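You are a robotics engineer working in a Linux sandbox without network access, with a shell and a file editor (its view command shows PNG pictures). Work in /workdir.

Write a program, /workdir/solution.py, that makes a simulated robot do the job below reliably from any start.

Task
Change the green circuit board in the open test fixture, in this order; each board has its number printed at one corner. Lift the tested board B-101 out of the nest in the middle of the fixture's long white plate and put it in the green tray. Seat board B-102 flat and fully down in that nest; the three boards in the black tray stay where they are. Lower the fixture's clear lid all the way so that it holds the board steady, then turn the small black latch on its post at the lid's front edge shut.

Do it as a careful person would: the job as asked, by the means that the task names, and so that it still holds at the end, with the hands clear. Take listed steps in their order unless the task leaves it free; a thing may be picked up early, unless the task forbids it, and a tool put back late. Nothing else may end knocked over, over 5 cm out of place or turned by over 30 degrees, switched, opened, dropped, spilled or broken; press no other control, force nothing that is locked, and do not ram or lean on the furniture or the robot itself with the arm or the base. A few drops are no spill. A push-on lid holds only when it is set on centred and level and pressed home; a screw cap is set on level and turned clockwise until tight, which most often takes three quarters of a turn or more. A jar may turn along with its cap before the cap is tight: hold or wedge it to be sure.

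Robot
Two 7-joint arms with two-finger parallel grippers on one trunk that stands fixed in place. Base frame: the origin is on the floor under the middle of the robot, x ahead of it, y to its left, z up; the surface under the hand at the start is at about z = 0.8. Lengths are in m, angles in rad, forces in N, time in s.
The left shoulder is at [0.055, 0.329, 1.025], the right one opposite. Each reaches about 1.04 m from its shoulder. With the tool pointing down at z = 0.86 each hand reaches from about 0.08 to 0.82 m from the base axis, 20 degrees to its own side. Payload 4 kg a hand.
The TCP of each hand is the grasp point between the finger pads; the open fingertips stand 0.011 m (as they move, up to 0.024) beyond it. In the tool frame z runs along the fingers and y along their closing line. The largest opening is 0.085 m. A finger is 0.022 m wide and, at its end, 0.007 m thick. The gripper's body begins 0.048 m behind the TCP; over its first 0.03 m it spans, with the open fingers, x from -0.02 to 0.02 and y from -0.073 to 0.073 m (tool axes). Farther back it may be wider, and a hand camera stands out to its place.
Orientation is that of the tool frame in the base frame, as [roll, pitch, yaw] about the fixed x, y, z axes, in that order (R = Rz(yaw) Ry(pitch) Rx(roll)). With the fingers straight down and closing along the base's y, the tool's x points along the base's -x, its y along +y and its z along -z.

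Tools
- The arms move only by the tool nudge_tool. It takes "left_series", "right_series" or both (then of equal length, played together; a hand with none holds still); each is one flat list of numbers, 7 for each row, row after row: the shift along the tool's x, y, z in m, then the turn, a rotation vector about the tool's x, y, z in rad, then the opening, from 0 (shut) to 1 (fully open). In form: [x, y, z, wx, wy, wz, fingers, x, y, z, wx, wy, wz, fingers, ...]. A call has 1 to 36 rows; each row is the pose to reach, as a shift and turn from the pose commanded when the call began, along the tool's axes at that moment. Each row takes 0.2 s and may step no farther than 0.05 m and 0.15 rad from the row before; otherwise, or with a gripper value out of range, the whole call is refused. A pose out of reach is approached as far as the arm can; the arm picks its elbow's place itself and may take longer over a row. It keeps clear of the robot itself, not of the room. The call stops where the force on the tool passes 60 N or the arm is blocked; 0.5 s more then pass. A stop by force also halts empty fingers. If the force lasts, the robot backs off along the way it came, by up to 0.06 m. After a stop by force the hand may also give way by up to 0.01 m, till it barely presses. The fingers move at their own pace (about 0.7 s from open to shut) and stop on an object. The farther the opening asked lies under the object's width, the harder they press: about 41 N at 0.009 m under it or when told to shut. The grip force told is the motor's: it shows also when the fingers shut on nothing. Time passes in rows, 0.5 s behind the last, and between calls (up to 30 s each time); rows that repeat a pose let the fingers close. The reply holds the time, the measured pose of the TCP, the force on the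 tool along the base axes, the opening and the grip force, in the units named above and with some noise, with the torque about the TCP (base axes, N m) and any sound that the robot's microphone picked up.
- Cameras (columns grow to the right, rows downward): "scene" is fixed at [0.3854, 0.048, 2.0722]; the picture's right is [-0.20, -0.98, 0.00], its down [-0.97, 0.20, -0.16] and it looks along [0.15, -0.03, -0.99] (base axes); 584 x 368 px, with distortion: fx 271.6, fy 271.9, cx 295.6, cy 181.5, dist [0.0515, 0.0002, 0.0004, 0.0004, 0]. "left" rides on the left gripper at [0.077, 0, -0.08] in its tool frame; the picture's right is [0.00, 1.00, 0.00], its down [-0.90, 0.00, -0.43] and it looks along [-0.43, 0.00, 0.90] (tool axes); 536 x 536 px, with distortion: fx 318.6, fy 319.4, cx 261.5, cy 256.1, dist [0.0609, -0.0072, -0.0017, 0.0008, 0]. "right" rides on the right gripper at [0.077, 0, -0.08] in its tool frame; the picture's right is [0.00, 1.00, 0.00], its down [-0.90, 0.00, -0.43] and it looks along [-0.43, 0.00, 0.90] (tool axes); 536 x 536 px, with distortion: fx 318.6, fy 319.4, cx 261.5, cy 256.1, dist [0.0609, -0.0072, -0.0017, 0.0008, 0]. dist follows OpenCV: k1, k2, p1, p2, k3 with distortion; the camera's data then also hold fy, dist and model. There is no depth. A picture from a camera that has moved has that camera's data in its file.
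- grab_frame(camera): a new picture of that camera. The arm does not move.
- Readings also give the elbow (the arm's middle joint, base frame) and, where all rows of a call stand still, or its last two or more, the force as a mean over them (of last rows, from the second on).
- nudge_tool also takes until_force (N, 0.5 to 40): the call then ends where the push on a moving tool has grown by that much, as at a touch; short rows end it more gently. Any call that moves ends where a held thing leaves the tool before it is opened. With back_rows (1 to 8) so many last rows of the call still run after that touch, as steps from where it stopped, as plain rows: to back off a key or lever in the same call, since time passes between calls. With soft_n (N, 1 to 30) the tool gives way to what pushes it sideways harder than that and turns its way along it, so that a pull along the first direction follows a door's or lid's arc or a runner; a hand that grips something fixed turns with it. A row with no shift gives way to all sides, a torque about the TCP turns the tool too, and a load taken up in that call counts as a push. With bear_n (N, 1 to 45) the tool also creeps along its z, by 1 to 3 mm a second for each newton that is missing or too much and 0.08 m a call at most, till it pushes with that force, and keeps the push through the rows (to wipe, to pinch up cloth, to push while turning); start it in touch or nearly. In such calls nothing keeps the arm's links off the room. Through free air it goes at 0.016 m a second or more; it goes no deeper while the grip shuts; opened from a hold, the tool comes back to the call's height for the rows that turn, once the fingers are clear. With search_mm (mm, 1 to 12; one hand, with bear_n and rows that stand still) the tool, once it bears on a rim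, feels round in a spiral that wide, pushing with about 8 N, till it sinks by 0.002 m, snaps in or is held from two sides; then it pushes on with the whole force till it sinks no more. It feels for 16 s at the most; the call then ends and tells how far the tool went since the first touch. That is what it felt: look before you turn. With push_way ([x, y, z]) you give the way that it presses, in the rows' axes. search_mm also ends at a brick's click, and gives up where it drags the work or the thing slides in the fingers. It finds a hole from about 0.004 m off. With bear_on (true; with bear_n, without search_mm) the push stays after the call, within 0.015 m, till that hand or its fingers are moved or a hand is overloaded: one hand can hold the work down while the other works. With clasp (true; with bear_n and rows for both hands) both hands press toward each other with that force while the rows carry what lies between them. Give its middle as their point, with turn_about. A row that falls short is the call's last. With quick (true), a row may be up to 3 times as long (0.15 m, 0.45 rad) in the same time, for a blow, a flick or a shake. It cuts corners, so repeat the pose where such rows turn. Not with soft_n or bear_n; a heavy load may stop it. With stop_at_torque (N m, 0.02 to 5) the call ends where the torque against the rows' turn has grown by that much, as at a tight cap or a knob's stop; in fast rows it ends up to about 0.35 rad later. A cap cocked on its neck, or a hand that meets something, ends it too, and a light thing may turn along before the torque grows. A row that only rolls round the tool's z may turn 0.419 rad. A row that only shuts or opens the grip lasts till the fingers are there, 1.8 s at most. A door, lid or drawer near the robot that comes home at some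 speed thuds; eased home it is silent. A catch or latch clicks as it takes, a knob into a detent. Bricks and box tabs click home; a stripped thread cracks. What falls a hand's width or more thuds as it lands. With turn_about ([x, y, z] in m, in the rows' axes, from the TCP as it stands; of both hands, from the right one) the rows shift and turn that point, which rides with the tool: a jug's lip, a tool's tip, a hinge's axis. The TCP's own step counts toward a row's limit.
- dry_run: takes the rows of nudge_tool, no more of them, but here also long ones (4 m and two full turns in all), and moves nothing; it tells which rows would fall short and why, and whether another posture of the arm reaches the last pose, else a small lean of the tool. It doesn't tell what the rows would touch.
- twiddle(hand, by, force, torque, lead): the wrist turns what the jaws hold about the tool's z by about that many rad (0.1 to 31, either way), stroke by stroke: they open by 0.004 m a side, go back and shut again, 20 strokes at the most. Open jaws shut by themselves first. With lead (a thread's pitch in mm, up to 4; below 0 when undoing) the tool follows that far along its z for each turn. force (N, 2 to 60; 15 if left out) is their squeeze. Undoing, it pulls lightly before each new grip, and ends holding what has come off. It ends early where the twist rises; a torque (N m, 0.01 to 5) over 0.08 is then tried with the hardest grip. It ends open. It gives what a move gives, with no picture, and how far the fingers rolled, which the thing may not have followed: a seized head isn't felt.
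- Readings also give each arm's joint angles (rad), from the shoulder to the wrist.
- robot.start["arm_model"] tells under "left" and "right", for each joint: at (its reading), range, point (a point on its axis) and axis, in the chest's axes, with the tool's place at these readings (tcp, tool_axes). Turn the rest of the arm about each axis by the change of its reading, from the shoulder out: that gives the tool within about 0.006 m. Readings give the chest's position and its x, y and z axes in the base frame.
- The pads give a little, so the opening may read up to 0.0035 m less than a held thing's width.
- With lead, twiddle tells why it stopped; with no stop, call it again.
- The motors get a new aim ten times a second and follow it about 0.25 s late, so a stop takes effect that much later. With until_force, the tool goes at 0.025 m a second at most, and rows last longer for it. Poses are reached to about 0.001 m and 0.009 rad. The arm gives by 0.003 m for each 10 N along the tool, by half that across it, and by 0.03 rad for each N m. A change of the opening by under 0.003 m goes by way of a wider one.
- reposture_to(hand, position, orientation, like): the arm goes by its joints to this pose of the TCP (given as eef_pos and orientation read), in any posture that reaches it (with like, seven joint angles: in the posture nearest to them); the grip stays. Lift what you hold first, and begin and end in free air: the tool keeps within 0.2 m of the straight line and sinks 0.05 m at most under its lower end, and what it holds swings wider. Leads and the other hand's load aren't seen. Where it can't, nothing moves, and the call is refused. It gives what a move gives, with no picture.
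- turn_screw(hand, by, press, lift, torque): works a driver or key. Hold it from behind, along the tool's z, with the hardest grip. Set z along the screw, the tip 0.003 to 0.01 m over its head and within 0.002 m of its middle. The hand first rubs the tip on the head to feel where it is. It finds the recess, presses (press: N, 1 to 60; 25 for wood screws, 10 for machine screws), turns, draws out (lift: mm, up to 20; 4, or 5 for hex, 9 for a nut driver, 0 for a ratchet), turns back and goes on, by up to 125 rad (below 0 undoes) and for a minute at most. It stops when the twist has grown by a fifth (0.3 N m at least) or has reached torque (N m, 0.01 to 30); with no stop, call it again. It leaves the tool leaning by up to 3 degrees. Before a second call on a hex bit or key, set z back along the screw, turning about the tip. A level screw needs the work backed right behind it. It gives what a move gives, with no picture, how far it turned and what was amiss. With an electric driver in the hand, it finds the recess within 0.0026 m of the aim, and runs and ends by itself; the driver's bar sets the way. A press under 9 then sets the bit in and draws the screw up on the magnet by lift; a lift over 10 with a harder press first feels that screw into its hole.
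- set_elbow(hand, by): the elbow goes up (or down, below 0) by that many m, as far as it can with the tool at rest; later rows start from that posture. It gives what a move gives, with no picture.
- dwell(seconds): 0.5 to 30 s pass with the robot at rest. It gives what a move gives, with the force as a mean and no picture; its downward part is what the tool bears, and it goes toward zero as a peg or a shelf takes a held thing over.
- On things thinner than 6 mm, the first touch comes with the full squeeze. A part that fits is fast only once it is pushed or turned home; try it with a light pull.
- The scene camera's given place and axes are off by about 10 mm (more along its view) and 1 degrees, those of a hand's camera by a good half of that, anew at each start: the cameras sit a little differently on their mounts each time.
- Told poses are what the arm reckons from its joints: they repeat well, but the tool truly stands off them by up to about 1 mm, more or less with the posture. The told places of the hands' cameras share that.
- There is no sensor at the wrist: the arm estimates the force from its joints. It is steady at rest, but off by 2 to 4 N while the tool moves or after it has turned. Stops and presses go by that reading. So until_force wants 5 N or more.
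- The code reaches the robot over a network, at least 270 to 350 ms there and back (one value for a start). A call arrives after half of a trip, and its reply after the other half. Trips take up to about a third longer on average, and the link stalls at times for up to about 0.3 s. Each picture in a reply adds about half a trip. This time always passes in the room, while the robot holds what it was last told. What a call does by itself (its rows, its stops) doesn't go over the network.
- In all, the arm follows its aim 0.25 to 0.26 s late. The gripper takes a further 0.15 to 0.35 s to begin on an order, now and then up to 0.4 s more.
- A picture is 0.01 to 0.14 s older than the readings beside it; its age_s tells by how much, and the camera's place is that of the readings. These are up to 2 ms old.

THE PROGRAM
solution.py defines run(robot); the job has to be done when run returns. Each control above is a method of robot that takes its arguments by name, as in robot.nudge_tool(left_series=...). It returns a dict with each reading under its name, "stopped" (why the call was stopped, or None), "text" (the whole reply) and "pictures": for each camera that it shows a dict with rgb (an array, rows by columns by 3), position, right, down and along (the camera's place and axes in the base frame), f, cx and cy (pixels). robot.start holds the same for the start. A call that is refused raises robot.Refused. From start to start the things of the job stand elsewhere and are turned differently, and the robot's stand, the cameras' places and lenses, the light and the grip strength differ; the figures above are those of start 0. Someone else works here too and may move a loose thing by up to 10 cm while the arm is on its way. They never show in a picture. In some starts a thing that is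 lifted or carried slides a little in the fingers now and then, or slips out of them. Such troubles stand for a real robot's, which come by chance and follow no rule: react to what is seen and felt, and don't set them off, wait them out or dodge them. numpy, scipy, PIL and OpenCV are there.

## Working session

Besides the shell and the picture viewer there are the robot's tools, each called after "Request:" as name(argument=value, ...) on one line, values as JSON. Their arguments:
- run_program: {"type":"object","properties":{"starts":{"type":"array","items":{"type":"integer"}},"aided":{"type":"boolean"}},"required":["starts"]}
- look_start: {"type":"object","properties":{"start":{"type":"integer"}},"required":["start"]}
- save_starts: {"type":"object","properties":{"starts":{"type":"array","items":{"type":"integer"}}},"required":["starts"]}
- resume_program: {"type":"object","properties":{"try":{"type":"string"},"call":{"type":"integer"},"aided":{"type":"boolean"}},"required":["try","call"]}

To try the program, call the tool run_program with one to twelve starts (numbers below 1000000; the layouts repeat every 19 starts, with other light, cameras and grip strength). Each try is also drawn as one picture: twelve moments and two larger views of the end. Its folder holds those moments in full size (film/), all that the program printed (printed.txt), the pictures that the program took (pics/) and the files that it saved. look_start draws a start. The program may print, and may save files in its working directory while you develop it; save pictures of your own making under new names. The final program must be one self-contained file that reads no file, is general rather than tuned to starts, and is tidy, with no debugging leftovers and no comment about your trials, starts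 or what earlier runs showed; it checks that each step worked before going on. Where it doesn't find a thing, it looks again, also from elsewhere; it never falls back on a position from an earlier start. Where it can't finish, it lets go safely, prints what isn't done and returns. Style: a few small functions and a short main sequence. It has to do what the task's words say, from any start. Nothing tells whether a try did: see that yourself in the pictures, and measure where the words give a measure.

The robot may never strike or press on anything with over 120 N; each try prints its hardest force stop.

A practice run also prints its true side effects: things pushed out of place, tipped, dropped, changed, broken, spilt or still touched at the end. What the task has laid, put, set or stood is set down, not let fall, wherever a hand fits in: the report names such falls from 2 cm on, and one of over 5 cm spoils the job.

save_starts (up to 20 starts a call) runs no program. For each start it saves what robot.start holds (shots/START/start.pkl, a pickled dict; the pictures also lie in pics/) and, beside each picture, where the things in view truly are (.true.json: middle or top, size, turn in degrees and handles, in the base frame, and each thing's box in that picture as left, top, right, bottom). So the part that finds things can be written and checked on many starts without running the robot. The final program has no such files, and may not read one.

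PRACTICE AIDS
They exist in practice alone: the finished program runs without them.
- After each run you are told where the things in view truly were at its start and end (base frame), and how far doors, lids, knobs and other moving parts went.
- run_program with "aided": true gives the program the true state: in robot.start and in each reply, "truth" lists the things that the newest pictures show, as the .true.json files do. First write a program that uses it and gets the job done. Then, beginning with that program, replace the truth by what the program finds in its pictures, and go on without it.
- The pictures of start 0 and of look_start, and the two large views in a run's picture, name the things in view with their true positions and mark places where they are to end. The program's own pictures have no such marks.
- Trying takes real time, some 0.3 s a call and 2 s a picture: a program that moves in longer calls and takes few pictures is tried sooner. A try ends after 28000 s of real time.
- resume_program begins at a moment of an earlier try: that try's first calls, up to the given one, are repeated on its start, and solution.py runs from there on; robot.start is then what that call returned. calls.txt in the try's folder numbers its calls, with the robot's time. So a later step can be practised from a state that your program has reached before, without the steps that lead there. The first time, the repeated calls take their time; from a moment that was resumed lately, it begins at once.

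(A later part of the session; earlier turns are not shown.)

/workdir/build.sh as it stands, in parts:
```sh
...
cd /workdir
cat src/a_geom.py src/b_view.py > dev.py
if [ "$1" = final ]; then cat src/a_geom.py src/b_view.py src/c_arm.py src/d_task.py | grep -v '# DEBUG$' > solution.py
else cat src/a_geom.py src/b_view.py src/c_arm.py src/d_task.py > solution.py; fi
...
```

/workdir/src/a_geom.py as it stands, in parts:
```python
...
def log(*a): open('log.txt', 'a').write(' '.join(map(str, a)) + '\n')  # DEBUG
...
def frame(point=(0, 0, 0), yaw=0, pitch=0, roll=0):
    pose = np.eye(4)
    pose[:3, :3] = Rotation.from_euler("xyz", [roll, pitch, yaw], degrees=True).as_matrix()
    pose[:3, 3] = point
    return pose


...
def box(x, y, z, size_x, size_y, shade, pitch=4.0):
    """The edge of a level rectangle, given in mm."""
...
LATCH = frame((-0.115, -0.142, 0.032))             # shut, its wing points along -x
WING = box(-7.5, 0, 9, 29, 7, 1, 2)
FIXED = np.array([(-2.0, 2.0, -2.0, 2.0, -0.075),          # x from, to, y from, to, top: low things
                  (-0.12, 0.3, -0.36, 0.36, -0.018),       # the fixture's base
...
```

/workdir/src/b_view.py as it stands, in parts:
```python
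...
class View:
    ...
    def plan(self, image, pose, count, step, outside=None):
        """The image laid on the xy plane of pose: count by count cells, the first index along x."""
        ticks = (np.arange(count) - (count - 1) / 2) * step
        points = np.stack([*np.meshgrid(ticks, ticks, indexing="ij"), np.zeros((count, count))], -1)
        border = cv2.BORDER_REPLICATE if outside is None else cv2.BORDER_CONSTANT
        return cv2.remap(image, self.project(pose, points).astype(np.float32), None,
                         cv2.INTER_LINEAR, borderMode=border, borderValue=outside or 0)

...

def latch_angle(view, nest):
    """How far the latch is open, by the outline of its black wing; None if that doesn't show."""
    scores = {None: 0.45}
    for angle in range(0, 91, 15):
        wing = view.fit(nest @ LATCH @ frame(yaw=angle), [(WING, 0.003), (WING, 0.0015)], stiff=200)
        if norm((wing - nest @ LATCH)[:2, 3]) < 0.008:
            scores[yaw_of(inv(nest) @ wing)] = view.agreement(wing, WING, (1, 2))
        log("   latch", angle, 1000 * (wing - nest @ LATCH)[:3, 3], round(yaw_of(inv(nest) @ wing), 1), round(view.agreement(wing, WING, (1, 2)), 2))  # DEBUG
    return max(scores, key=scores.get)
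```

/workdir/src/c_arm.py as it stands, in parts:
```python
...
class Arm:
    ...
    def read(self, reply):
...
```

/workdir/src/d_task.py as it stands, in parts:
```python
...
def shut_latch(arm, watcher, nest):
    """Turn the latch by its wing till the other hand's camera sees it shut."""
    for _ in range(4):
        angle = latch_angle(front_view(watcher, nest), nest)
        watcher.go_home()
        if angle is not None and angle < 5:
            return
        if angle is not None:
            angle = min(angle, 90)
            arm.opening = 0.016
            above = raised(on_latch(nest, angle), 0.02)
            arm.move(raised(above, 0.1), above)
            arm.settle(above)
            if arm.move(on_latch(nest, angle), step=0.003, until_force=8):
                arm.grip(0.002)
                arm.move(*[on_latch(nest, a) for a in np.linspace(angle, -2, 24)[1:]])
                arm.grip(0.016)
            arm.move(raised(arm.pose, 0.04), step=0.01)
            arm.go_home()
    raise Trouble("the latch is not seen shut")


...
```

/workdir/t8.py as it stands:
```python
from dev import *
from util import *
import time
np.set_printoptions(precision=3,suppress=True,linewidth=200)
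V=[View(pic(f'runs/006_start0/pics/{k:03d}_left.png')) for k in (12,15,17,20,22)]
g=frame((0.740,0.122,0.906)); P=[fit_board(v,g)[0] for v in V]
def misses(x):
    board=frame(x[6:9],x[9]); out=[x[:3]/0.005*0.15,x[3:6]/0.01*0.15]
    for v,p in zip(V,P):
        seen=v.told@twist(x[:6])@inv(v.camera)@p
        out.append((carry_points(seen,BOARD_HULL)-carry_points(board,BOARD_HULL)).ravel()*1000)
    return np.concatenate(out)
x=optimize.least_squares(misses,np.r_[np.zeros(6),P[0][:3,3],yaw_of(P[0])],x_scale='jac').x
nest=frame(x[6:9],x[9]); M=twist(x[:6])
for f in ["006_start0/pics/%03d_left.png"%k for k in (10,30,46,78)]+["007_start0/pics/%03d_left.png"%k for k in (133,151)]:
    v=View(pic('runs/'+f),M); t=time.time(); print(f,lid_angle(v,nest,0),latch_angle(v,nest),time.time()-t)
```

```bash
cd /workdir; python - <<'E'
def sub(f,a,b):
    s=open(f).read(); assert a in s,(f,a); open(f,'w').write(s.replace(a,b))
A,B,C,D=['/workdir/src/'+n for n in('a_geom.py','b_view.py','c_arm.py','d_task.py')]
sub(A,"WING = box(-7.5, 0, 9, 29, 7, 1, 2)\n","")
s=open(B).read(); i=s.index("def latch_angle")
open(B,'w').write(s[:i]+'''def latch_angle(view, nest):
    """How far the latch is open, by the way its black wing lies; None if that doesn't show."""
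    scores = {None: 0.2}
    for angle in range(-10, 101, 2):
        patch = view.plan(view.grey, nest @ LATCH @ frame(yaw=angle) @ frame((-0.0075, 0, 0.01)), 48, 0.0005)
        strips = ndimage.uniform_filter1d(np.log(patch + 5).mean(axis=0), 3)
        scores[angle] = max(min(strips[i - 10], strips[i + 10]) - strips[i - 4:i + 5].mean() for i in range(17, 31))
    log("   latch", [(k, round(scores[k], 2)) for k in sorted(scores, key=scores.get)[-3:]], round(scores[0], 2), round(scores[46], 2), round(scores[90], 2))  # DEBUG
    return max(scores, key=scores.get)
''')
sub(D,"angle is not None and angle < 5","angle is not None and angle < 7")
sub(D,"            angle = min(angle, 90)\n","")
E
./build.sh; echo 'log=print' >> dev.py; python t8.py | sed 's/np.float..//g' | grep -v lid
```

```text
777 solution.py
   latch [(88, (0.57)), (90, (0.57)), (92, (0.57))] -0.01 -0.04 0.57
006_start0/pics/010_left.png None 92 0.2464902400970459
   latch [(44, (-0.0)), (42, (-0.0)), (None, 0.2)] -0.1 -0.01 -0.13
006_start0/pics/030_left.png None None 0.24772119522094727
   latch [(92, (0.67)), (88, (0.68)), (90, (0.68))] -0.0 -0.08 0.68
006_start0/pics/046_left.png -0.75 90 0.25818324089050293
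   latch [(-2, (0.9)), (2, (0.92)), (0, (0.95))] 0.95 0.02 0.06
006_start0/pics/078_left.png 0.25 0 0.2459125518798828
   latch [(88, (0.68)), (90, (0.68)), (92, (0.68))] 0.0 -0.08 0.68
007_start0/pics/133_left.png 0.5 92 0.2462916374206543
   latch [(4, (0.93)), (2, (0.93)), (0, (0.96))] 0.96 -0.03 0.07
007_start0/pics/151_left.png 0.0 0 0.2510414123535156
```

Request:
run_program(starts=[1,3,6,8,14,17])

```text
start 1: the program ran to its end; ended at 104 s after 64 calls; force stops 0; side effects: none; picture: runs/009_start1/film.png
truly, at the start (base frame, m): circuit board middle [0.742, 0.127, 0.909], turned 90.0 degrees; green tray top [0.299, -0.193, 0.803], turned 73.0 degrees; circuit board middle [0.329, 0.108, 0.809], turned -17.0 degrees; board nest top [0.742, 0.127, 0.9], turned 90.0 degrees; acrylic fixture lid middle [0.889, 0.119, 1.099], turned to 72.0 degrees (shut 0.0, open 72.0); lid latch middle [0.627, -0.016, 0.936], turned to 90.0 degrees (shut 0.0, open 90.0); module cover middle [0.548, 0.299, 0.979], turned 90.0 degrees; electronics module middle [0.54, 0.299, 0.971], turned 90.0 degrees; circuit board middle [0.474, -0.435, 0.813], turned 87.0 degrees; module cover middle [0.52, 0.435, 0.818], turned 93.0 degrees; grey case cover middle [0.5, -0.235, 0.806], turned 94.0 degrees; programming plug middle [0.45, 0.545, 0.847], turned 90.0 degrees; pass tray middle [0.299, -0.193, 0.811], turned 73.0 degrees; electronics module middle [0.512, 0.435, 0.81], turned 93.0 degrees; circuit board middle [0.567, -0.435, 0.813], turned 93.0 degrees; board tray middle [0.52, -0.495, 0.811], turned 90.0 degrees
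truly, at the end (base frame, m): circuit board middle [0.742, 0.127, 0.909], turned 90.0 degrees; green tray top [0.299, -0.193, 0.803], turned 73.0 degrees; circuit board middle [0.329, 0.108, 0.809], turned -17.0 degrees; board nest top [0.742, 0.127, 0.9], turned 90.0 degrees; acrylic fixture lid middle [0.889, 0.119, 1.099], turned to 72.0 degrees (shut 0.0, open 72.0); lid latch middle [0.627, -0.016, 0.936], turned to 90.0 degrees (shut 0.0, open 90.0); sprung pressure fingers middle [0.872, 0.117, 1.104], slid to -0.0 (shut 0.0, open 0.003); white nest plate middle [0.742, 0.113, 0.9], turned 90.0 degrees; module cover middle [0.548, 0.299, 0.979], turned 90.0 degrees; electronics module middle [0.54, 0.299, 0.971], turned 90.0 degrees; console-side clamp lever middle [0.73, 0.393, 0.955], turned to -0.0 degrees (shut 0.0, open 58.0); console-side clamp arm middle [0.73, 0.373, 0.915], turned to 0.0 degrees (shut 0.0, open 90.0); tray-side clamp lever middle [0.76, -0.165, 0.955], turned to -0.0 degrees (shut 0.0, open 58.0); tray-side clamp arm middle [0.76, -0.144, 0.915], turned to 0.0 degrees (shut 0.0, open 90.0); module cover middle [0.505, 0.085, 0.818], turned 86.0 degrees; circuit board middle [0.567, -0.435, 0.813], turned 93.0 degrees
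truly, parts that move: acrylic fixture lid turns from 0 (shut) to 72 (open) degrees: 72 at the start, 72 to 72 on the way, 72 at the end; lid latch turns from 0 (shut) to 90 (open) degrees: 90 at the start, 90 to 90 on the way, 90 at the end; tray-side clamp lever turns from 0 (shut) to 58 (open) degrees: -0 at the start, -0 to -0 on the way, -0 at the end; console-side clamp lever turns from 0 (shut) to 58 (open) degrees: -0 at the start, -0 to -0 on the way, -0 at the end; sprung pressure fingers slides from 0 (shut) to 3 (open) mm: -0 at the start, -0 to -0 on the way, -0 at the end; console-side clamp arm turns from 0 (shut) to 90 (open) degrees: 0 at the start, 0 to 0 on the way, 0 at the end; tray-side clamp arm turns from 0 (shut) to 90 (open) degrees: 0 at the start, 0 to 0 on the way, 0 at the end
Stopped: the nest was not found. Not done: put B-101 in the green tray, seat B-102 in the nest, lower the lid, shut the latch.

start 3: the program ran to its end; ended at 221 s after 129 calls; force stops 0; side effects: none; picture: runs/009_start3/film.png
truly, at the start (base frame, m): circuit board middle [0.742, 0.177, 0.909], turned 90.0 degrees; green tray top [0.309, -0.003, 0.803], turned -55.0 degrees; circuit board middle [0.271, 0.18, 0.809], turned -150.0 degrees; board nest top [0.742, 0.177, 0.9], turned 90.0 degrees; acrylic fixture lid middle [0.889, 0.169, 1.099], turned to 72.0 degrees (shut 0.0, open 72.0); lid latch middle [0.627, 0.034, 0.936], turned to 90.0 degrees (shut 0.0, open 90.0); module cover middle [0.548, 0.349, 0.979], turned 90.0 degrees; electronics module middle [0.54, 0.349, 0.971], turned 90.0 degrees; circuit board middle [0.474, -0.385, 0.813], turned 87.0 degrees; board tray middle [0.52, -0.445, 0.811], turned 90.0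 degrees; module cover middle [0.52, 0.485, 0.818], turned 93.0 degrees; circuit board middle [0.567, -0.385, 0.813], turned 93.0 degrees; grey case cover middle [0.5, -0.185, 0.806], turned 94.0 degrees; electronics module middle [0.512, 0.485, 0.81], turned 93.0 degrees; module cover middle [0.505, 0.135, 0.818], turned 86.0 degrees; programming plug middle [0.45, 0.595, 0.847], turned 90.0 degrees
truly, at the end (base frame, m): circuit board middle [0.307, -0.005, 0.813], turned 36.0 degrees; green tray top [0.309, -0.003, 0.803], turned -55.0 degrees; circuit board middle [0.742, 0.177, 0.909], turned 90.0 degrees; board nest top [0.742, 0.177, 0.9], turned 90.0 degrees; acrylic fixture lid middle [0.751, 0.169, 0.931], turned to -0.0 degrees (shut 0.0, open 72.0); lid latch middle [0.627, 0.035, 0.936], turned to -0.0 degrees (shut 0.0, open 90.0); module cover middle [0.548, 0.349, 0.979], turned 90.0 degrees; electronics module middle [0.54, 0.349, 0.971], turned 90.0 degrees; module cover middle [0.505, 0.135, 0.818], turned 86.0 degrees; electronics module middle [0.497, 0.136, 0.81], turned 86.0 degrees; circuit board middle [0.567, -0.385, 0.813], turned 93.0 degrees; sprung pressure fingers middle [0.741, 0.167, 0.919], slid to 0.0014 (shut 0.0, open 0.003); circuit board middle [0.474, -0.385, 0.813], turned 87.0 degrees; white nest plate middle [0.742, 0.163, 0.9], turned 90.0 degrees; board tray middle [0.52, -0.445, 0.811], turned 90.0 degrees; circuit board middle [0.566, -0.504, 0.813], turned 89.0 degrees
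truly, parts that move: acrylic fixture lid turns from 0 (shut) to 72 (open) degrees: 72 at the start, -0 to 72 on the way, -0 at the end; lid latch turns from 0 (shut) to 90 (open) degrees: 90 at the start, -0 to 90 on the way, -0 at the end; tray-side clamp lever turns from 0 (shut) to 58 (open) degrees: -0 at the start, -0 to -0 on the way, -0 at the end; sprung pressure fingers slides from 0 (shut) to 3 (open) mm: -0 at the start, -0 to 1.4 on the way, 1.4 at the end; tray-side clamp arm turns from 0 (shut) to 90 (open) degrees: 0 at the start, 0 to 0 on the way, 0 at the end; console-side clamp arm turns from 0 (shut) to 90 (open) degrees: 0 at the start, 0 to 0 on the way, 0 at the end; console-side clamp lever turns from 0 (shut) to 58 (open) degrees: -0 at the start, -0 to -0 on the way, -0 at the end; air cylinder barrel turns from 0 (shut) to -40 (open) degrees: 0 at the start, 0 to 0 on the way, 0 at the end
Done.

start 6: the program ran to its end; ended at 234 s after 134 calls; force stops 0; side effects: none; picture: runs/009_start6/film.png
truly, at the start (base frame, m): circuit board middle [0.742, 0.227, 0.909], turned 90.0 degrees; green tray top [0.241, -0.188, 0.803], turned -163.0 degrees; circuit board middle [0.32, 0.194, 0.809], turned 64.0 degrees; board nest top [0.742, 0.227, 0.9], turned 90.0 degrees; acrylic fixture lid middle [0.889, 0.219, 1.099], turned to 72.0 degrees (shut 0.0, open 72.0); lid latch middle [0.627, 0.084, 0.936], turned to 90.0 degrees (shut 0.0, open 90.0); module cover middle [0.548, 0.399, 0.979], turned 90.0 degrees; electronics module middle [0.54, 0.399, 0.971], turned 90.0 degrees; circuit board middle [0.474, -0.335, 0.813], turned 87.0 degrees; board tray middle [0.52, -0.395, 0.811], turned 90.0 degrees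; module cover middle [0.505, 0.185, 0.818], turned 86.0 degrees; circuit board middle [0.567, -0.335, 0.813], turned 93.0 degrees; electronics module middle [0.497, 0.186, 0.81], turned 86.0 degrees; pass tray middle [0.241, -0.188, 0.811], turned -163.0 degrees; circuit board middle [0.566, -0.454, 0.813], turned 89.0 degrees; module cover middle [0.52, 0.535, 0.818], turned 93.0 degrees
truly, at the end (base frame, m): circuit board middle [0.235, -0.189, 0.813], turned 105.0 degrees; green tray top [0.241, -0.188, 0.803], turned -163.0 degrees; circuit board middle [0.743, 0.228, 0.909], turned 90.0 degrees; board nest top [0.742, 0.227, 0.9], turned 90.0 degrees; acrylic fixture lid middle [0.751, 0.219, 0.931], turned to -0.0 degrees (shut 0.0, open 72.0); lid latch middle [0.627, 0.085, 0.936], turned to -0.0 degrees (shut 0.0, open 90.0); module cover middle [0.55, 0.418, 0.979], turned 98.0 degrees; electronics module middle [0.542, 0.417, 0.971], turned 98.0 degrees; module cover middle [0.505, 0.185, 0.818], turned 86.0 degrees; electronics module middle [0.497, 0.186, 0.81], turned 86.0 degrees; circuit board middle [0.567, -0.335, 0.813], turned 93.0 degrees; sprung pressure fingers middle [0.741, 0.217, 0.919], slid to 0.0014 (shut 0.0, open 0.003); circuit board middle [0.474, -0.335, 0.813], turned 87.0 degrees; board tray middle [0.52, -0.395, 0.811], turned 90.0 degrees; circuit board middle [0.566, -0.454, 0.813], turned 89.0 degrees; white nest plate middle [0.742, 0.213, 0.9], turned 90.0 degrees
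truly, parts that move: acrylic fixture lid turns from 0 (shut) to 72 (open) degrees: 72 at the start, -0 to 72 on the way, -0 at the end; lid latch turns from 0 (shut) to 90 (open) degrees: 90 at the start, -0 to 90 on the way, -0 at the end; sprung pressure fingers slides from 0 (shut) to 3 (open) mm: -0 at the start, -0 to 1.4 on the way, 1.4 at the end; tray-side clamp lever turns from 0 (shut) to 58 (open) degrees: -0 at the start, -0 to -0 on the way, -0 at the end; tray-side clamp arm turns from 0 (shut) to 90 (open) degrees: 0 at the start, 0 to 0 on the way, 0 at the end; console-side clamp arm turns from 0 (shut) to 90 (open) degrees: 0 at the start, 0 to 0 on the way, 0 at the end; console-side clamp lever turns from 0 (shut) to 58 (open) degrees: -0 at the start, -0 to -0 on the way, -0 at the end
Done.

start 8: the program ran to its end; ended at 218 s after 133 calls; force stops 0; side effects: none; picture: runs/009_start8/film.png
truly, at the start (base frame, m): circuit board middle [0.742, 0.177, 0.909], turned 90.0 degrees; green tray top [0.222, 0.039, 0.803], turned 79.0 degrees; circuit board middle [0.218, 0.201, 0.809], turned -43.0 degrees; board nest top [0.742, 0.177, 0.9], turned 90.0 degrees; acrylic fixture lid middle [0.889, 0.169, 1.099], turned to 72.0 degrees (shut 0.0, open 72.0); lid latch middle [0.627, 0.034, 0.936], turned to 90.0 degrees (shut 0.0, open 90.0); module cover middle [0.548, 0.349, 0.979], turned 90.0 degrees; electronics module middle [0.54, 0.349, 0.971], turned 90.0 degrees; circuit board middle [0.474, -0.385, 0.813], turned 87.0 degrees; board tray middle [0.52, -0.445, 0.811], turned 90.0 degrees; module cover middle [0.52, 0.485, 0.818], turned 93.0 degrees; grey case cover middle [0.5, -0.185, 0.806],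 turned 94.0 degrees; circuit board middle [0.567, -0.385, 0.813], turned 93.0 degrees; electronics module middle [0.512, 0.485, 0.81], turned 93.0 degrees; module cover middle [0.505, 0.135, 0.818], turned 86.0 degrees; programming plug middle [0.45, 0.595, 0.847], turned 90.0 degrees
truly, at the end (base frame, m): circuit board middle [0.224, 0.04, 0.813], turned 78.0 degrees; green tray top [0.222, 0.039, 0.803], turned 79.0 degrees; circuit board middle [0.742, 0.177, 0.909], turned 90.0 degrees; board nest top [0.742, 0.177, 0.9], turned 90.0 degrees; acrylic fixture lid middle [0.751, 0.169, 0.931], turned to -0.0 degrees (shut 0.0, open 72.0); lid latch middle [0.627, 0.035, 0.936], turned to -0.0 degrees (shut 0.0, open 90.0); module cover middle [0.548, 0.349, 0.979], turned 90.0 degrees; module cover middle [0.505, 0.135, 0.818], turned 86.0 degrees; electronics module middle [0.497, 0.136, 0.81], turned 86.0 degrees; circuit board middle [0.567, -0.385, 0.813], turned 93.0 degrees; sprung pressure fingers middle [0.741, 0.167, 0.919], slid to 0.0014 (shut 0.0, open 0.003); circuit board middle [0.474, -0.385, 0.813], turned 87.0 degrees; white nest plate middle [0.742, 0.163, 0.9], turned 90.0 degrees; board tray middle [0.52, -0.445, 0.811], turned 90.0 degrees; circuit board middle [0.566, -0.504, 0.813], turned 89.0 degrees; tray-side clamp lever middle [0.76, -0.115, 0.955], turned to -0.0 degrees (shut 0.0, open 58.0)
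truly, parts that move: acrylic fixture lid turns from 0 (shut) to 72 (open) degrees: 72 at the start, -0 to 72 on the way, -0 at the end; lid latch turns from 0 (shut) to 90 (open) degrees: 90 at the start, -0 to 90 on the way, -0 at the end; tray-side clamp lever turns from 0 (shut) to 58 (open) degrees: -0 at the start, -0 to -0 on the way, -0 at the end; sprung pressure fingers slides from 0 (shut) to 3 (open) mm: -0 at the start, -0 to 1.4 on the way, 1.4 at the end; tray-side clamp arm turns from 0 (shut) to 90 (open) degrees: 0 at the start, 0 to 0 on the way, 0 at the end; console-side clamp arm turns from 0 (shut) to 90 (open) degrees: 0 at the start, 0 to 0 on the way, 0 at the end; console-side clamp lever turns from 0 (shut) to 58 (open) degrees: -0 at the start, -0 to -0 on the way, -0 at the end
Done.

start 14: the program ran to its end; ended at 144 s after 123 calls; force stops 0; side effects: none; picture: runs/009_start14/film.png
truly, at the start (base frame, m): circuit board middle [0.742, 0.127, 0.909], turned 90.0 degrees; green tray top [0.241, -0.198, 0.803], turned 140.0 degrees; circuit board middle [0.234, 0.154, 0.809], turned -95.0 degrees; board nest top [0.742, 0.127, 0.9], turned 90.0 degrees; acrylic fixture lid middle [0.889, 0.119, 1.099], turned to 72.0 degrees (shut 0.0, open 72.0); lid latch middle [0.627, -0.016, 0.936], turned to 90.0 degrees (shut 0.0, open 90.0); module cover middle [0.548, 0.299, 0.979], turned 90.0 degrees; electronics module middle [0.54, 0.299, 0.971], turned 90.0 degrees; circuit board middle [0.474, -0.435, 0.813], turned 87.0 degrees; module cover middle [0.52, 0.435, 0.818], turned 93.0 degrees; grey case cover middle [0.5, -0.235, 0.806], turned 94.0 degrees; programming plug middle [0.45, 0.545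, 0.847], turned 90.0 degrees; electronics module middle [0.512, 0.435, 0.81], turned 93.0 degrees; pass tray middle [0.241, -0.198, 0.811], turned 140.0 degrees; circuit board middle [0.567, -0.435, 0.813], turned 93.0 degrees; board tray middle [0.52, -0.495, 0.811], turned 90.0 degrees
truly, at the end (base frame, m): circuit board middle [0.24, -0.199, 0.813], turned 51.0 degrees; green tray top [0.241, -0.198, 0.803], turned 140.0 degrees; circuit board middle [0.248, 0.081, 0.809], turned -93.0 degrees; board nest top [0.742, 0.127, 0.9], turned 90.0 degrees; acrylic fixture lid middle [0.889, 0.119, 1.099], turned to 72.0 degrees (shut 0.0, open 72.0); lid latch middle [0.627, -0.016, 0.936], turned to 90.0 degrees (shut 0.0, open 90.0); circuit board middle [0.567, -0.435, 0.813], turned 93.0 degrees; tray-side clamp lever middle [0.76, -0.165, 0.955], turned to -0.0 degrees (shut 0.0, open 58.0); circuit board middle [0.474, -0.435, 0.813], turned 87.0 degrees; grey case cover middle [0.5, -0.235, 0.806], turned 94.0 degrees; module cover middle [0.505, 0.085, 0.818], turned 86.0 degrees; board tray middle [0.52, -0.495, 0.811], turned 90.0 degrees; electronics module middle [0.497, 0.086, 0.81], turned 86.0 degrees; tray-side clamp arm middle [0.76, -0.144, 0.915], turned to 0.0 degrees (shut 0.0, open 90.0); module cover middle [0.548, 0.299, 0.979], turned 90.0 degrees; circuit board middle [0.566, -0.554, 0.813], turned 89.0 degrees
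truly, parts that move: acrylic fixture lid turns from 0 (shut) to 72 (open) degrees: 72 at the start, 72 to 72 on the way, 72 at the end; lid latch turns from 0 (shut) to 90 (open) degrees: 90 at the start, 90 to 90 on the way, 90 at the end; tray-side clamp lever turns from 0 (shut) to 58 (open) degrees: -0 at the start, -0 to -0 on the way, -0 at the end; console-side clamp lever turns from 0 (shut) to 58 (open) degrees: -0 at the start, -0 to -0 on the way, -0 at the end; sprung pressure fingers slides from 0 (shut) to 3 (open) mm: -0 at the start, -0 to -0 on the way, -0 at the end; console-side clamp arm turns from 0 (shut) to 90 (open) degrees: 0 at the start, 0 to 0 on the way, 0 at the end; tray-side clamp arm turns from 0 (shut) to 90 (open) degrees: 0 at the start, 0 to 0 on the way, 0 at the end
Stopped: the board cannot be laid down for a new grip. Not done: seat B-102 in the nest, lower the lid, shut the latch.

start 17: the program ran to its end; ended at 213 s after 143 calls; force stops 0; side effects: none; picture: runs/009_start17/film.png
truly, at the start (base frame, m): circuit board middle [0.742, 0.127, 0.909], turned 90.0 degrees; green tray top [0.257, -0.277, 0.803], turned -91.0 degrees; circuit board middle [0.356, 0.166, 0.809], turned -88.0 degrees; board nest top [0.742, 0.127, 0.9], turned 90.0 degrees; acrylic fixture lid middle [0.889, 0.119, 1.099], turned to 72.0 degrees (shut 0.0, open 72.0); lid latch middle [0.627, -0.016, 0.936], turned to 90.0 degrees (shut 0.0, open 90.0); module cover middle [0.548, 0.299, 0.979], turned 90.0 degrees; electronics module middle [0.54, 0.299, 0.971], turned 90.0 degrees; circuit board middle [0.474, -0.435, 0.813], turned 87.0 degrees; pass tray middle [0.257, -0.277, 0.811], turned -91.0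 degrees; module cover middle [0.52, 0.435, 0.818], turned 93.0 degrees; grey case cover middle [0.5, -0.235, 0.806], turned 94.0 degrees; programming plug middle [0.45, 0.545, 0.847], turned 90.0 degrees; electronics module middle [0.512, 0.435, 0.81], turned 93.0 degrees; circuit board middle [0.567, -0.435, 0.813], turned 93.0 degrees; board tray middle [0.52, -0.495, 0.811], turned 90.0 degrees
truly, at the end (base frame, m): circuit board middle [0.26, -0.279, 0.813], turned 90.0 degrees; green tray top [0.257, -0.277, 0.803], turned -91.0 degrees; circuit board middle [0.743, 0.127, 0.909], turned 90.0 degrees; board nest top [0.742, 0.127, 0.9], turned 90.0 degrees; acrylic fixture lid middle [0.751, 0.119, 0.931], turned to -0.0 degrees (shut 0.0, open 72.0); lid latch middle [0.627, -0.015, 0.936], turned to -0.0 degrees (shut 0.0, open 90.0); module cover middle [0.548, 0.299, 0.979], turned 90.0 degrees; electronics module middle [0.54, 0.299, 0.971], turned 90.0 degrees; module cover middle [0.505, 0.085, 0.818], turned 86.0 degrees; electronics module middle [0.497, 0.086, 0.81], turned 86.0 degrees; circuit board middle [0.567, -0.435, 0.813], turned 93.0 degrees; tray-side clamp lever middle [0.76, -0.165, 0.955], turned to -0.0 degrees (shut 0.0, open 58.0); circuit board middle [0.474, -0.435, 0.813], turned 87.0 degrees; sprung pressure fingers middle [0.741, 0.117, 0.919], slid to 0.0014 (shut 0.0, open 0.003); white nest plate middle [0.742, 0.113, 0.9], turned 90.0 degrees; grey case cover middle [0.5, -0.235, 0.806], turned 94.0 degrees
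truly, parts that move: acrylic fixture lid turns from 0 (shut) to 72 (open) degrees: 72 at the start, -0 to 72 on the way, -0 at the end; lid latch turns from 0 (shut) to 90 (open) degrees: 90 at the start, -0 to 90 on the way, -0 at the end; tray-side clamp lever turns from 0 (shut) to 58 (open) degrees: -0 at the start, -0 to -0 on the way, -0 at the end; console-side clamp lever turns from 0 (shut) to 58 (open) degrees: -0 at the start, -0 to -0 on the way, -0 at the end; sprung pressure fingers slides from 0 (shut) to 3 (open) mm: -0 at the start, -0 to 1.4 on the way, 1.4 at the end; console-side clamp arm turns from 0 (shut) to 90 (open) degrees: 0 at the start, 0 to 0 on the way, 0 at the end; air cylinder barrel turns from 0 (shut) to -40 (open) degrees: -34.5 at the start, -34.5 to 0 on the way, 0 at the end; tray-side clamp arm turns from 0 (shut) to 90 (open) degrees: 0 at the start, 0 to 0 on the way, 0 at the end
Done.
```

```bash
cd /workdir; ls runs | tail -8; cut -c1-200 runs/009_start1/log.txt | head -40; echo ------; sed -n '/STEP put/,$p' runs/009_start14/log.txt | cut -c1-260
```

```text
007_start0
008_start0
009_start1
009_start14
009_start17
009_start3
009_start6
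009_start8
r 1.8 1 [ 0.3735 -0.3349  1.1295] miss [0. 0. 0.] yaw -180 F [-0.5, 0.3, -0.4] 0.0852 [ 1.8 -0.5  1.2  1.6  0.5  1.7  2.6]
right home [ 0.54   -0.3602  1.1599]
l 10.9 1 [0.3738 0.3359 1.129 ] miss [0. 0. 0.] yaw -180 F [0.3, 0.4, -0.6] 0.0852 [-1.2  0.4 -1.8  1.6  0.4  1.7  2.6]
left home [0.4503 0.2004 1.1196]
l 22.5 4 [0.58 0.13 1.12] miss [ 0.3 -0.2  0.8] yaw 0 F [4.4, 1.8, 4.6] 0.0852 [ 0.3  0.3 -0.2  1.3  0.3  1.1 -0.6]
   guess 0.5 [0.7306 0.123  0.9   ] 0 fit [0.7346 0.1237 0.8847] -0.1 0.4 1.0
l 25.2 6 [0.7147 0.1835 0.96  ] miss [ 0.2 -0.   0.3] yaw 0 F [3.8, 2.0, 5.0] 0.0852 [ 0.2  0.7 -0.2  1.3  0.3  0.8 -0.5]
   sighting [0.7356 0.1245 0.8868] 0.88
l 28.0 7 [0.7229 0.1518 0.9605] miss [-0.1  0.3  0.8] yaw -45 F [5.1, 2.7, 4.7] 0.0852 [-0.2  0.8 -0.6  1.2  0.2  0.8  0.5]
   sighting [0.7356 0.1287 0.8858] 0.98
l 31.4 10 [0.6869 0.1285 0.9394] miss [ 0.  -1.6  1.4] yaw 0 F [4.2, 1.4, 5.3] 0.0852 [ 0.9  0.7  0.7  1.9  0.  -0.1 -0.6]
   sighting [0.7365 0.1244 0.8853] 0.21
l 34.2 7 [0.7108 0.1099 0.9565] miss [-0.  -0.3  1.2] yaw 25 F [2.9, 2.9, 4.3] 0.0852 [ 0.9  0.8  0.8  1.2 -0.2  0.9 -0.8]
   sighting [0.7384 0.1281 0.8796] 0.37
l 36.5 5 [0.7154 0.0685 0.9614] miss [-0.1  0.5  0.4] yaw 0 F [4.6, 1.3, 4.2] 0.0852 [ 0.7  0.8  0.5  1.1 -0.2  0.9 -0.3]
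   sighting [0.736  0.1245 0.8864] 0.85
l 38.3 2 [0.716  0.1243 0.9619] miss [ 0.1 -0.6  1.5] yaw 0 F [3.9, 0.0, 3.9] 0.0852 [ 0.6  0.7  0.4  1.2 -0.2  0.8 -0.2]
   sighting [0.7358 0.1245 0.8867] 0.98
   guess 0.23 [0.4086 0.099  0.9   ] 75 fit [0.4042 0.099  0.897 ] 73.4 4.7 0.12
   guess 0.22 [0.4186 0.153  0.9   ] 80 fit [0.4289 0.1528 0.917 ] 80.1 10.8 0.13
l 41.2 7 [0.56 0.28 1.12] miss [-1.1  0.6  0.3] yaw 0 F [4.8, 2.2, 3.9] 0.0852 [ 0.6  0.1  0.5  1.6 -0.1  1.  -0.1]
   guess 0.64 [0.7283 0.1312 0.9   ] 0 fit [0.7336 0.1243 0.886 ] 0.1 0.6 0.97
l 44.9 7 [0.7135 0.1841 0.9614] miss [-0.7 -0.   1.7] yaw 0 F [4.1, 0.8, 4.4] 0.0852 [ 0.5  0.7  0.4  1.3 -0.3  0.8 -0.1]
   sighting [0.7356 0.1246 0.887 ] 0.92
l 48.3 7 [0.7229 0.152  0.9606] miss [0.1 0.1 1.2] yaw -45 F [3.2, 1.1, 4.7] 0.0852 [ 0.1  0.7 -0.   1.2 -0.4  0.8  0.8]
   sighting [0.7358 0.1288 0.8861] 0.98
l 51.7 10 [0.687  0.1286 0.9397] miss [-0.2  0.3  1.1] yaw 0 F [4.6, 0.5, 4.9] 0.0852 [ 0.9  0.6  0.6  1.9 -0.7 -0.1  0.2]
   sighting [0.7359 0.1247 0.8855] 0.15
l 54.6 7 [0.711  0.11   0.9568] miss [0.4 0.4 0.8] yaw 25 F [3.0, 2.4, 5.0] 0.0852 [ 1.   1.   1.2  1.2 -0.7  1.  -0.5]
   sighting [0.7394 0.1285 0.886 ] 0.2
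l 57.0 5 [0.7156 0.0686 0.9616] miss [ 0.8 -1.1  1.2] yaw 0 F [3.1, 2.5, 4.6] 0.0852 [ 0.9  0.9  1.   1.1 -0.7  1.  -0. ]
   sighting [0.7361 0.1244 0.8866] 0.82
l 58.8 2 [0.716  0.1242 0.9622] miss [-0.  -0.3  1.2] yaw 0 F [5.5, 1.6, 3.5] 0.0852 [ 0.8  0.8  1.   1.3 -0.7  1.   0.1]
   sighting [0.7358 0.1243 0.8869] 0.98
   guess 0.25 [0.7483 0.0612 0.9   ] 0 fit [0.7409 0.0666 0.9153] -5.0 8.2 0.04
   guess 0.24 [0.3783 0.1572 0.9   ] -115 fit [0.3665 0.1511 0.8848] -115.8 6.5 0.22
l 61.6 7 [ 0.56 -0.02  1.12] miss [0.7 0.1 1.4] yaw 0 F [4.4, 1.6, 2.0] 0.0852 [ 1.3  0.7  1.2  1.1 -0.5  1.3 -0.3]
   guess 0.61 [0.728  0.1156 0.9   ] 0 fit [0.7349 0.1237 0.8847] -0.2 0.6 0.97
l 65.5 8 [0.715  0.1835 0.9598] miss [-0.2 -1.1  1.4] yaw 0 F [3.5, 3.0, 3.6] 0.0852 [ 0.8  0.8  1.   1.3 -0.7  0.9  0.2]
   sighting [0.7358 0.1245 0.8872] 0.88
------
STEP put B-101 in the green tray
l 86.9 13 [0.2597 0.1274 1.0351] miss [-1.3 -0.3  0.8] yaw 0 F [-0.3, 0.2, -1.3] 0.0847 [ 1.7 -0.2  0.4  2.2  0.6  1.1 -1.6]
   guess 0.7 [0.2341 0.1534 0.803 ] 175 fit [0.2337 0.154  0.798 ] 174.7 0.7 0.96
   dry [0.2347 0.169  0.8834] 175 left hand would fall short: row 11 (row 11: joint 4 at its end (1 is at the shoulder); short by 0.009 m and 4.712 rad; another posture of the arm reaches the last pose)
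l 94.1 24 [0.2395 0.1602 1.05  ] miss [-1.7 -0.6  0.5] yaw -147 F [0.6, 3.5, -0.4] 0.0847 [ 2.7 -1.2  0.8  1.9  0.6  1.7  0.7]
l 97.3 11 [0.2347 0.169  0.8834] miss [-1.2 -0.1  0.2] yaw 175 F [2.9, 4.4, 0.6] 0.0847 [ 2.8 -1.2  1.4  2.1  0.8  1.5  1.5]
   inspect [0.2343 0.1537 0.7981] 174.6 0.3 0.98
   digit [0.3131 0.7353 0.5609]
   off nest [-432.3173  116.7044 -100.6947 -441.1585  -70.8776 -100.2053 -584.8393  -64.1053 -100.1699 -575.998   123.4767 -100.6593]
l 99.9 4 [0.2337 0.1439 0.8627] miss [-1.  -0.3  0.3] yaw 174 F [2.6, 3.7, -1.9] 0.0619 [ 2.8 -1.3  1.5  2.1  0.8  1.4  1.4]
   before grip [0.2347 0.1542 0.8114] 173.1 11.4 0.01
l 102.6 4 [0.2353 0.1687 0.8832] miss [-1.2 -0.   0.3] yaw 175 F [1.8, 1.3, -0.6] 0.0847 [ 2.8 -1.2  1.4  2.1  0.8  1.5  1.5]
   inspect [0.24   0.1478 0.7837] 177.1 1.3 0.04
   dry [0.2012 0.1684 1.0351] 0 left hand would fall short: row 11, 12 (row 11: joint 1, 7 at its end (1 is at the shoulder); short by 0.003 m and 1.431 rad; another posture of the arm reaches the last pose)
   dry [0.2012 0.1684 1.0351] 0 left hand would fall short: row 11, 12 (row 11: joint 1, 7 at its end (1 is at the shoulder); short by 0.003 m and 1.344 rad; another posture of the arm reaches the last pose)
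   dry [0.1491 0.1684 1.0217] 0 left hand would fall short: row 6, 7, 8, 9, 10, 11, 12, 13 (row 6: joint 4 at its end (1 is at the shoulder); short by 0.005 m and 0.105 rad; another posture of the arm reaches the last pose)
   dry [0.1491 0.1684 1.0217] 0 left hand would fall short: row 12, 13 (row 12: joint 1 at its end (1 is at the shoulder); short by 0.002 m and 2.112 rad; another posture of the arm reaches the last pose)
l 107.5 8 [0.2675 0.1682 1.0351] miss [-1.2 -0.7  1. ] yaw -180 F [2.8, 2.3, -1.3] 0.0847 [ 2.7 -1.   1.2  1.8  0.5  1.8  1.5]
   guess 0.61 [0.2494 0.0813 0.803 ] 175 fit [0.2491 0.0794 0.7985] 176.7 0.7 0.98
l 111.2 8 [0.2496 0.0944 0.8832] miss [-0.6 -0.3  0.2] yaw 177 F [1.7, 2.2, -0.9] 0.0847 [ 3.  -1.2  1.5  2.   0.8  1.5  1.4]
   inspect [0.2488 0.0796 0.7981] 176.6 0.5 0.97
   digit [0.3896 0.7243 0.5767]
   off nest [-419.3607   43.9826 -100.8359 -424.888  -143.8521 -100.1287 -568.7631 -139.6169  -99.9334 -563.2358   48.2178 -100.6406]
l 113.8 4 [0.2486 0.0698 0.8628] miss [-0.3 -0.4 -0.4] yaw 176 F [2.4, 2.8, -0.6] 0.0619 [ 3.  -1.3  1.5  1.9  0.8  1.4  1.4]
   before grip [0.2489 0.0796 0.7982] 176.7 0.3 0.93
l 115.9 3 [0.2487 0.0698 0.8479] miss [-0.8 -0.3  0.4] yaw 177 F [3.8, 3.3, -0.5] 0.0619 [ 3.  -1.3  1.6  2.   0.9  1.4  1.4]
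l 117.3 3 [0.2487 0.0698 0.8479] miss [ 1.1 -0.3 -0.5] yaw 177 F [1.7, 3.8, -0.1] 0.0619 [ 3.  -1.3  1.6  2.   0.9  1.4  1.4]
l 118.8 3 [0.2487 0.0698 0.8479] miss [-0.6 -0.3  0.6] yaw 177 F [0.3, 4.6, -0.5] 0.0619 [ 3.  -1.3  1.6  2.   0.9  1.4  1.4]
l 120.7 5 [0.2487 0.0698 0.8279] miss [-0.4  0.4 -0.6] yaw 177 F [1.8, -2.8, -0.9] 0.0619 [ 3.  -1.3  1.6  2.   0.9  1.4  1.4]
l 122.7 1 [0.2487 0.0698 0.8279] miss [-0.2  0.2 -0.2] yaw 177 F [1.8, -2.9, -1.0] 0.046 [ 3.  -1.3  1.6  2.   0.9  1.4  1.4]
l 124.3 4 [0.2485 0.07   0.8527] miss [-0.2  0.2  0.2] yaw 177 F [3.0, -0.3, -0.3] 0.046 [ 3.  -1.3  1.5  2.   0.8  1.4  1.4]
   held moved [ 0.8184 -0.3051  0.0829] -0.1 0.2 0.88 at [0.2483 0.0801 0.8234] 176.7 0.2
   dry [0.7419 0.1373 0.9279] 0 left hand would fall short: row 11 (row 11: joint 1 at its end (1 is at the shoulder); short by 0.027 m and 4.451 rad; another posture of the arm reaches the last pose)
   dry [0.7419 0.1373 0.9279] 0 left hand would fall short: row 11 (row 11: joint 1 at its end (1 is at the shoulder); short by 0.028 m and 4.677 rad; another posture of the arm reaches the last pose)
   tray 0.59 (array([ 0.218 , -0.2087,  0.805 ]), 51)
   dry [0.3431 0.1298 0.8279] 70 left hand would fall short: row 6, 7, 8, 9, 10, 11, 12, 13 (row 6: joint 4 at its end (1 is at the shoulder); short by 0.005 m and 0.192 rad; another posture of the arm reaches the last pose)
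   dry [0.3431 0.1298 0.8279] 70 left hand would fall short: row 9, 10, 11, 12, 13 (row 9: joint 6, 7 at its end (1 is at the shoulder); short by 0.003 m and 1.134 rad; another posture of the arm reaches the last pose)
   dry [0.3432 0.1246 0.8279] 100 left hand would fall short: row 6, 7, 8, 9, 10, 11, 12, 13, 14 (row 6: joint 4 at its end (1 is at the shoulder); short by 0.005 m and 0.262 rad; another posture of the arm reaches the last pose)
   dry [0.3432 0.1246 0.8279] 100 left hand would fall short: row 8, 9, 10, 11, 12 (row 8: joint 6, 7 at its end (1 is at the shoulder); short by 0.003 m and 1.449 rad; another posture of the arm reaches the last pose)
   dry [0.3457 0.1343 0.8279] 40 left hand would fall short: row 6, 7, 8, 9, 10, 11 (row 6: joint 4 at its end (1 is at the shoulder); short by 0.004 m and 0.157 rad; another posture of the arm reaches the last pose)
   dry [0.3457 0.1343 0.8279] 40 left hand would fall short: row 9, 10, 11 (row 9: joint 6, 7 at its end (1 is at the shoulder); short by 0.004 m and 1.169 rad; another posture of the arm reaches the last pose)
   dry [0.3431 0.1898 0.8279] 70 left hand would fall short: row 6, 7, 8, 9, 10, 11, 12, 13 (row 6: joint 4 at its end (1 is at the shoulder); short by 0.012 m and 0.349 rad; another posture of the arm reaches the last pose)
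   dry [0.3431 0.1898 0.8279] 70 left hand would fall short: row 9, 10, 11, 12, 13 (row 9: joint 1, 6, 7 at its end (1 is at the shoulder); short by 0.003 m and 1.134 rad; another posture of the arm reaches the last pose)
   dry [0.3432 0.1846 0.8279] 100 left hand would fall short: row 6, 7, 8, 9, 10, 11, 12 (row 6: joint 4 at its end (1 is at the shoulder); short by 0.012 m and 0.401 rad; another posture of the arm reaches the last pose)
   dry [0.3432 0.1846 0.8279] 100 left hand would fall short: row 8, 9, 10, 11, 12 (row 8: joint 6, 7 at its end (1 is at the shoulder); short by 0.004 m and 1.431 rad; another posture of the arm reaches the last pose)
   dry [0.3457 0.1943 0.8279] 40 left hand would fall short: row 6, 7, 8, 9, 10, 11 (row 6: joint 4 at its end (1 is at the shoulder); short by 0.012 m and 0.314 rad; another posture of the arm reaches the last pose)
   dry [0.3457 0.1943 0.8279] 40 left hand would fall short: row 9, 10, 11 (row 9: joint 6, 7 at its end (1 is at the shoulder); short by 0.004 m and 1.187 rad; another posture of the arm reaches the last pose)
   dry [0.3431 0.0698 0.8279] 70 left hand would fall short: row 8, 9, 10, 11, 12, 13 (row 8: joint 1 at its end (1 is at the shoulder); short by 0.007 m and 0.384 rad; another posture of the arm reaches the last pose)
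   dry [0.3431 0.0698 0.8279] 70 left hand would fall short: row 9, 10, 11, 12, 13 (row 9: joint 6, 7 at its end (1 is at the shoulder); short by 0.003 m and 1.187 rad; another posture of the arm reaches the last pose)
   dry [0.3432 0.0646 0.8279] 100 left hand would fall short: row 8, 9, 10, 11, 12, 13, 14 (row 8: joint 1 at its end (1 is at the shoulder); short by 0.003 m and 2.95 rad; another posture of the arm reaches the last pose)
   dry [0.3432 0.0646 0.8279] 100 left hand would fall short: row 8, 9, 10, 11, 12 (row 8: joint 6, 7 at its end (1 is at the shoulder); short by 0.003 m and 1.484 rad; another posture of the arm reaches the last pose)
   dry [0.3457 0.0743 0.8279] 40 left hand would fall short: row 8, 9, 10, 11 (row 8: joint 1 at its end (1 is at the shoulder); short by 0.007 m and 0.349 rad; another posture of the arm reaches the last pose)
   dry [0.3457 0.0743 0.8279] 40 left hand would fall short: row 9, 10, 11 (row 9: joint 6, 7 at its end (1 is at the shoulder); short by 0.004 m and 1.204 rad; another posture of the arm reaches the last pose)
   dry [0.3431 0.2498 0.8279] 70 left hand would fall short: row 6, 7, 8, 9, 10 (row 6: joint 4 at its end (1 is at the shoulder); short by 0.02 m and 0.436 rad; another posture of the arm reaches the last pose)
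   dry [0.3431 0.2498 0.8279] 70 left hand would fall short: row 9, 10, 11, 12, 13 (row 9: joint 6, 7 at its end (1 is at the shoulder); short by 0.005 m and 1.152 rad; another posture of the arm reaches the last pose)
   dry [0.3432 0.2446 0.8279] 100 left hand would fall short: row 6, 7, 8, 9, 10 (row 6: joint 4 at its end (1 is at the shoulder); short by 0.018 m and 0.454 rad; another posture of the arm reaches the last pose)
   dry [0.3432 0.2446 0.8279] 100 left hand would fall short: row 8, 9, 10, 11, 12 (row 8: joint 1, 6, 7 at its end (1 is at the shoulder); short by 0.005 m and 1.431 rad; another posture of the arm reaches the last pose)
   dry [0.3457 0.2543 0.8279] 40 left hand would fall short: row 6, 7, 8, 9, 10, 11 (row 6: joint 4 at its end (1 is at the shoulder); short by 0.022 m and 0.419 rad; another posture of the arm reaches the last pose)
   dry [0.3457 0.2543 0.8279] 40 left hand would fall short: row 9, 10, 11 (row 9: joint 6, 7 at its end (1 is at the shoulder); short by 0.007 m and 1.222 rad; another posture of the arm reaches the last pose)
l 137.5 1 [0.2486 0.0701 0.82  ] miss [-0.3  0.6  7.7] yaw 177 F [0.4, 2.4, 0.5] 0.046 [ 3.  -1.3  1.6  2.   0.9  1.4  1.4] stopped in row 1 (left hand): the force on the tool changed by as much as was asked; the commanded pose now lies on the row's line
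l 139.2 1 [0.2483 0.0707 0.8277] miss [-0.1  0.   0. ] yaw 177 F [0.2, 2.5, -1.0] 0.0619 [ 3.  -1.3  1.6  2.   0.9  1.4  1.4]
l 140.7 3 [0.2482 0.0707 0.8677] miss [ 0.1  0.1 -0.2] yaw 177 F [2.6, -0.4, -2.4] 0.0619 [ 3.  -1.2  1.5  1.9  0.8  1.4  1.4]
l 142.7 6 [0.2483 0.0708 1.1   ] miss [0.8 0.1 0.3] yaw 177 F [0.3, -1.4, -0.9] 0.0619 [ 3.  -0.9  1.3  1.5  0.4  1.8  1.6]
r 143.8 1 [ 0.5402 -0.3603  1.1603] miss [-0.1  0.3 -0.2] yaw 0 F [3.4, -0.3, -0.5] 0.0851 [-0.1  0.1 -0.   1.5 -0.   1.1  0.1]
```

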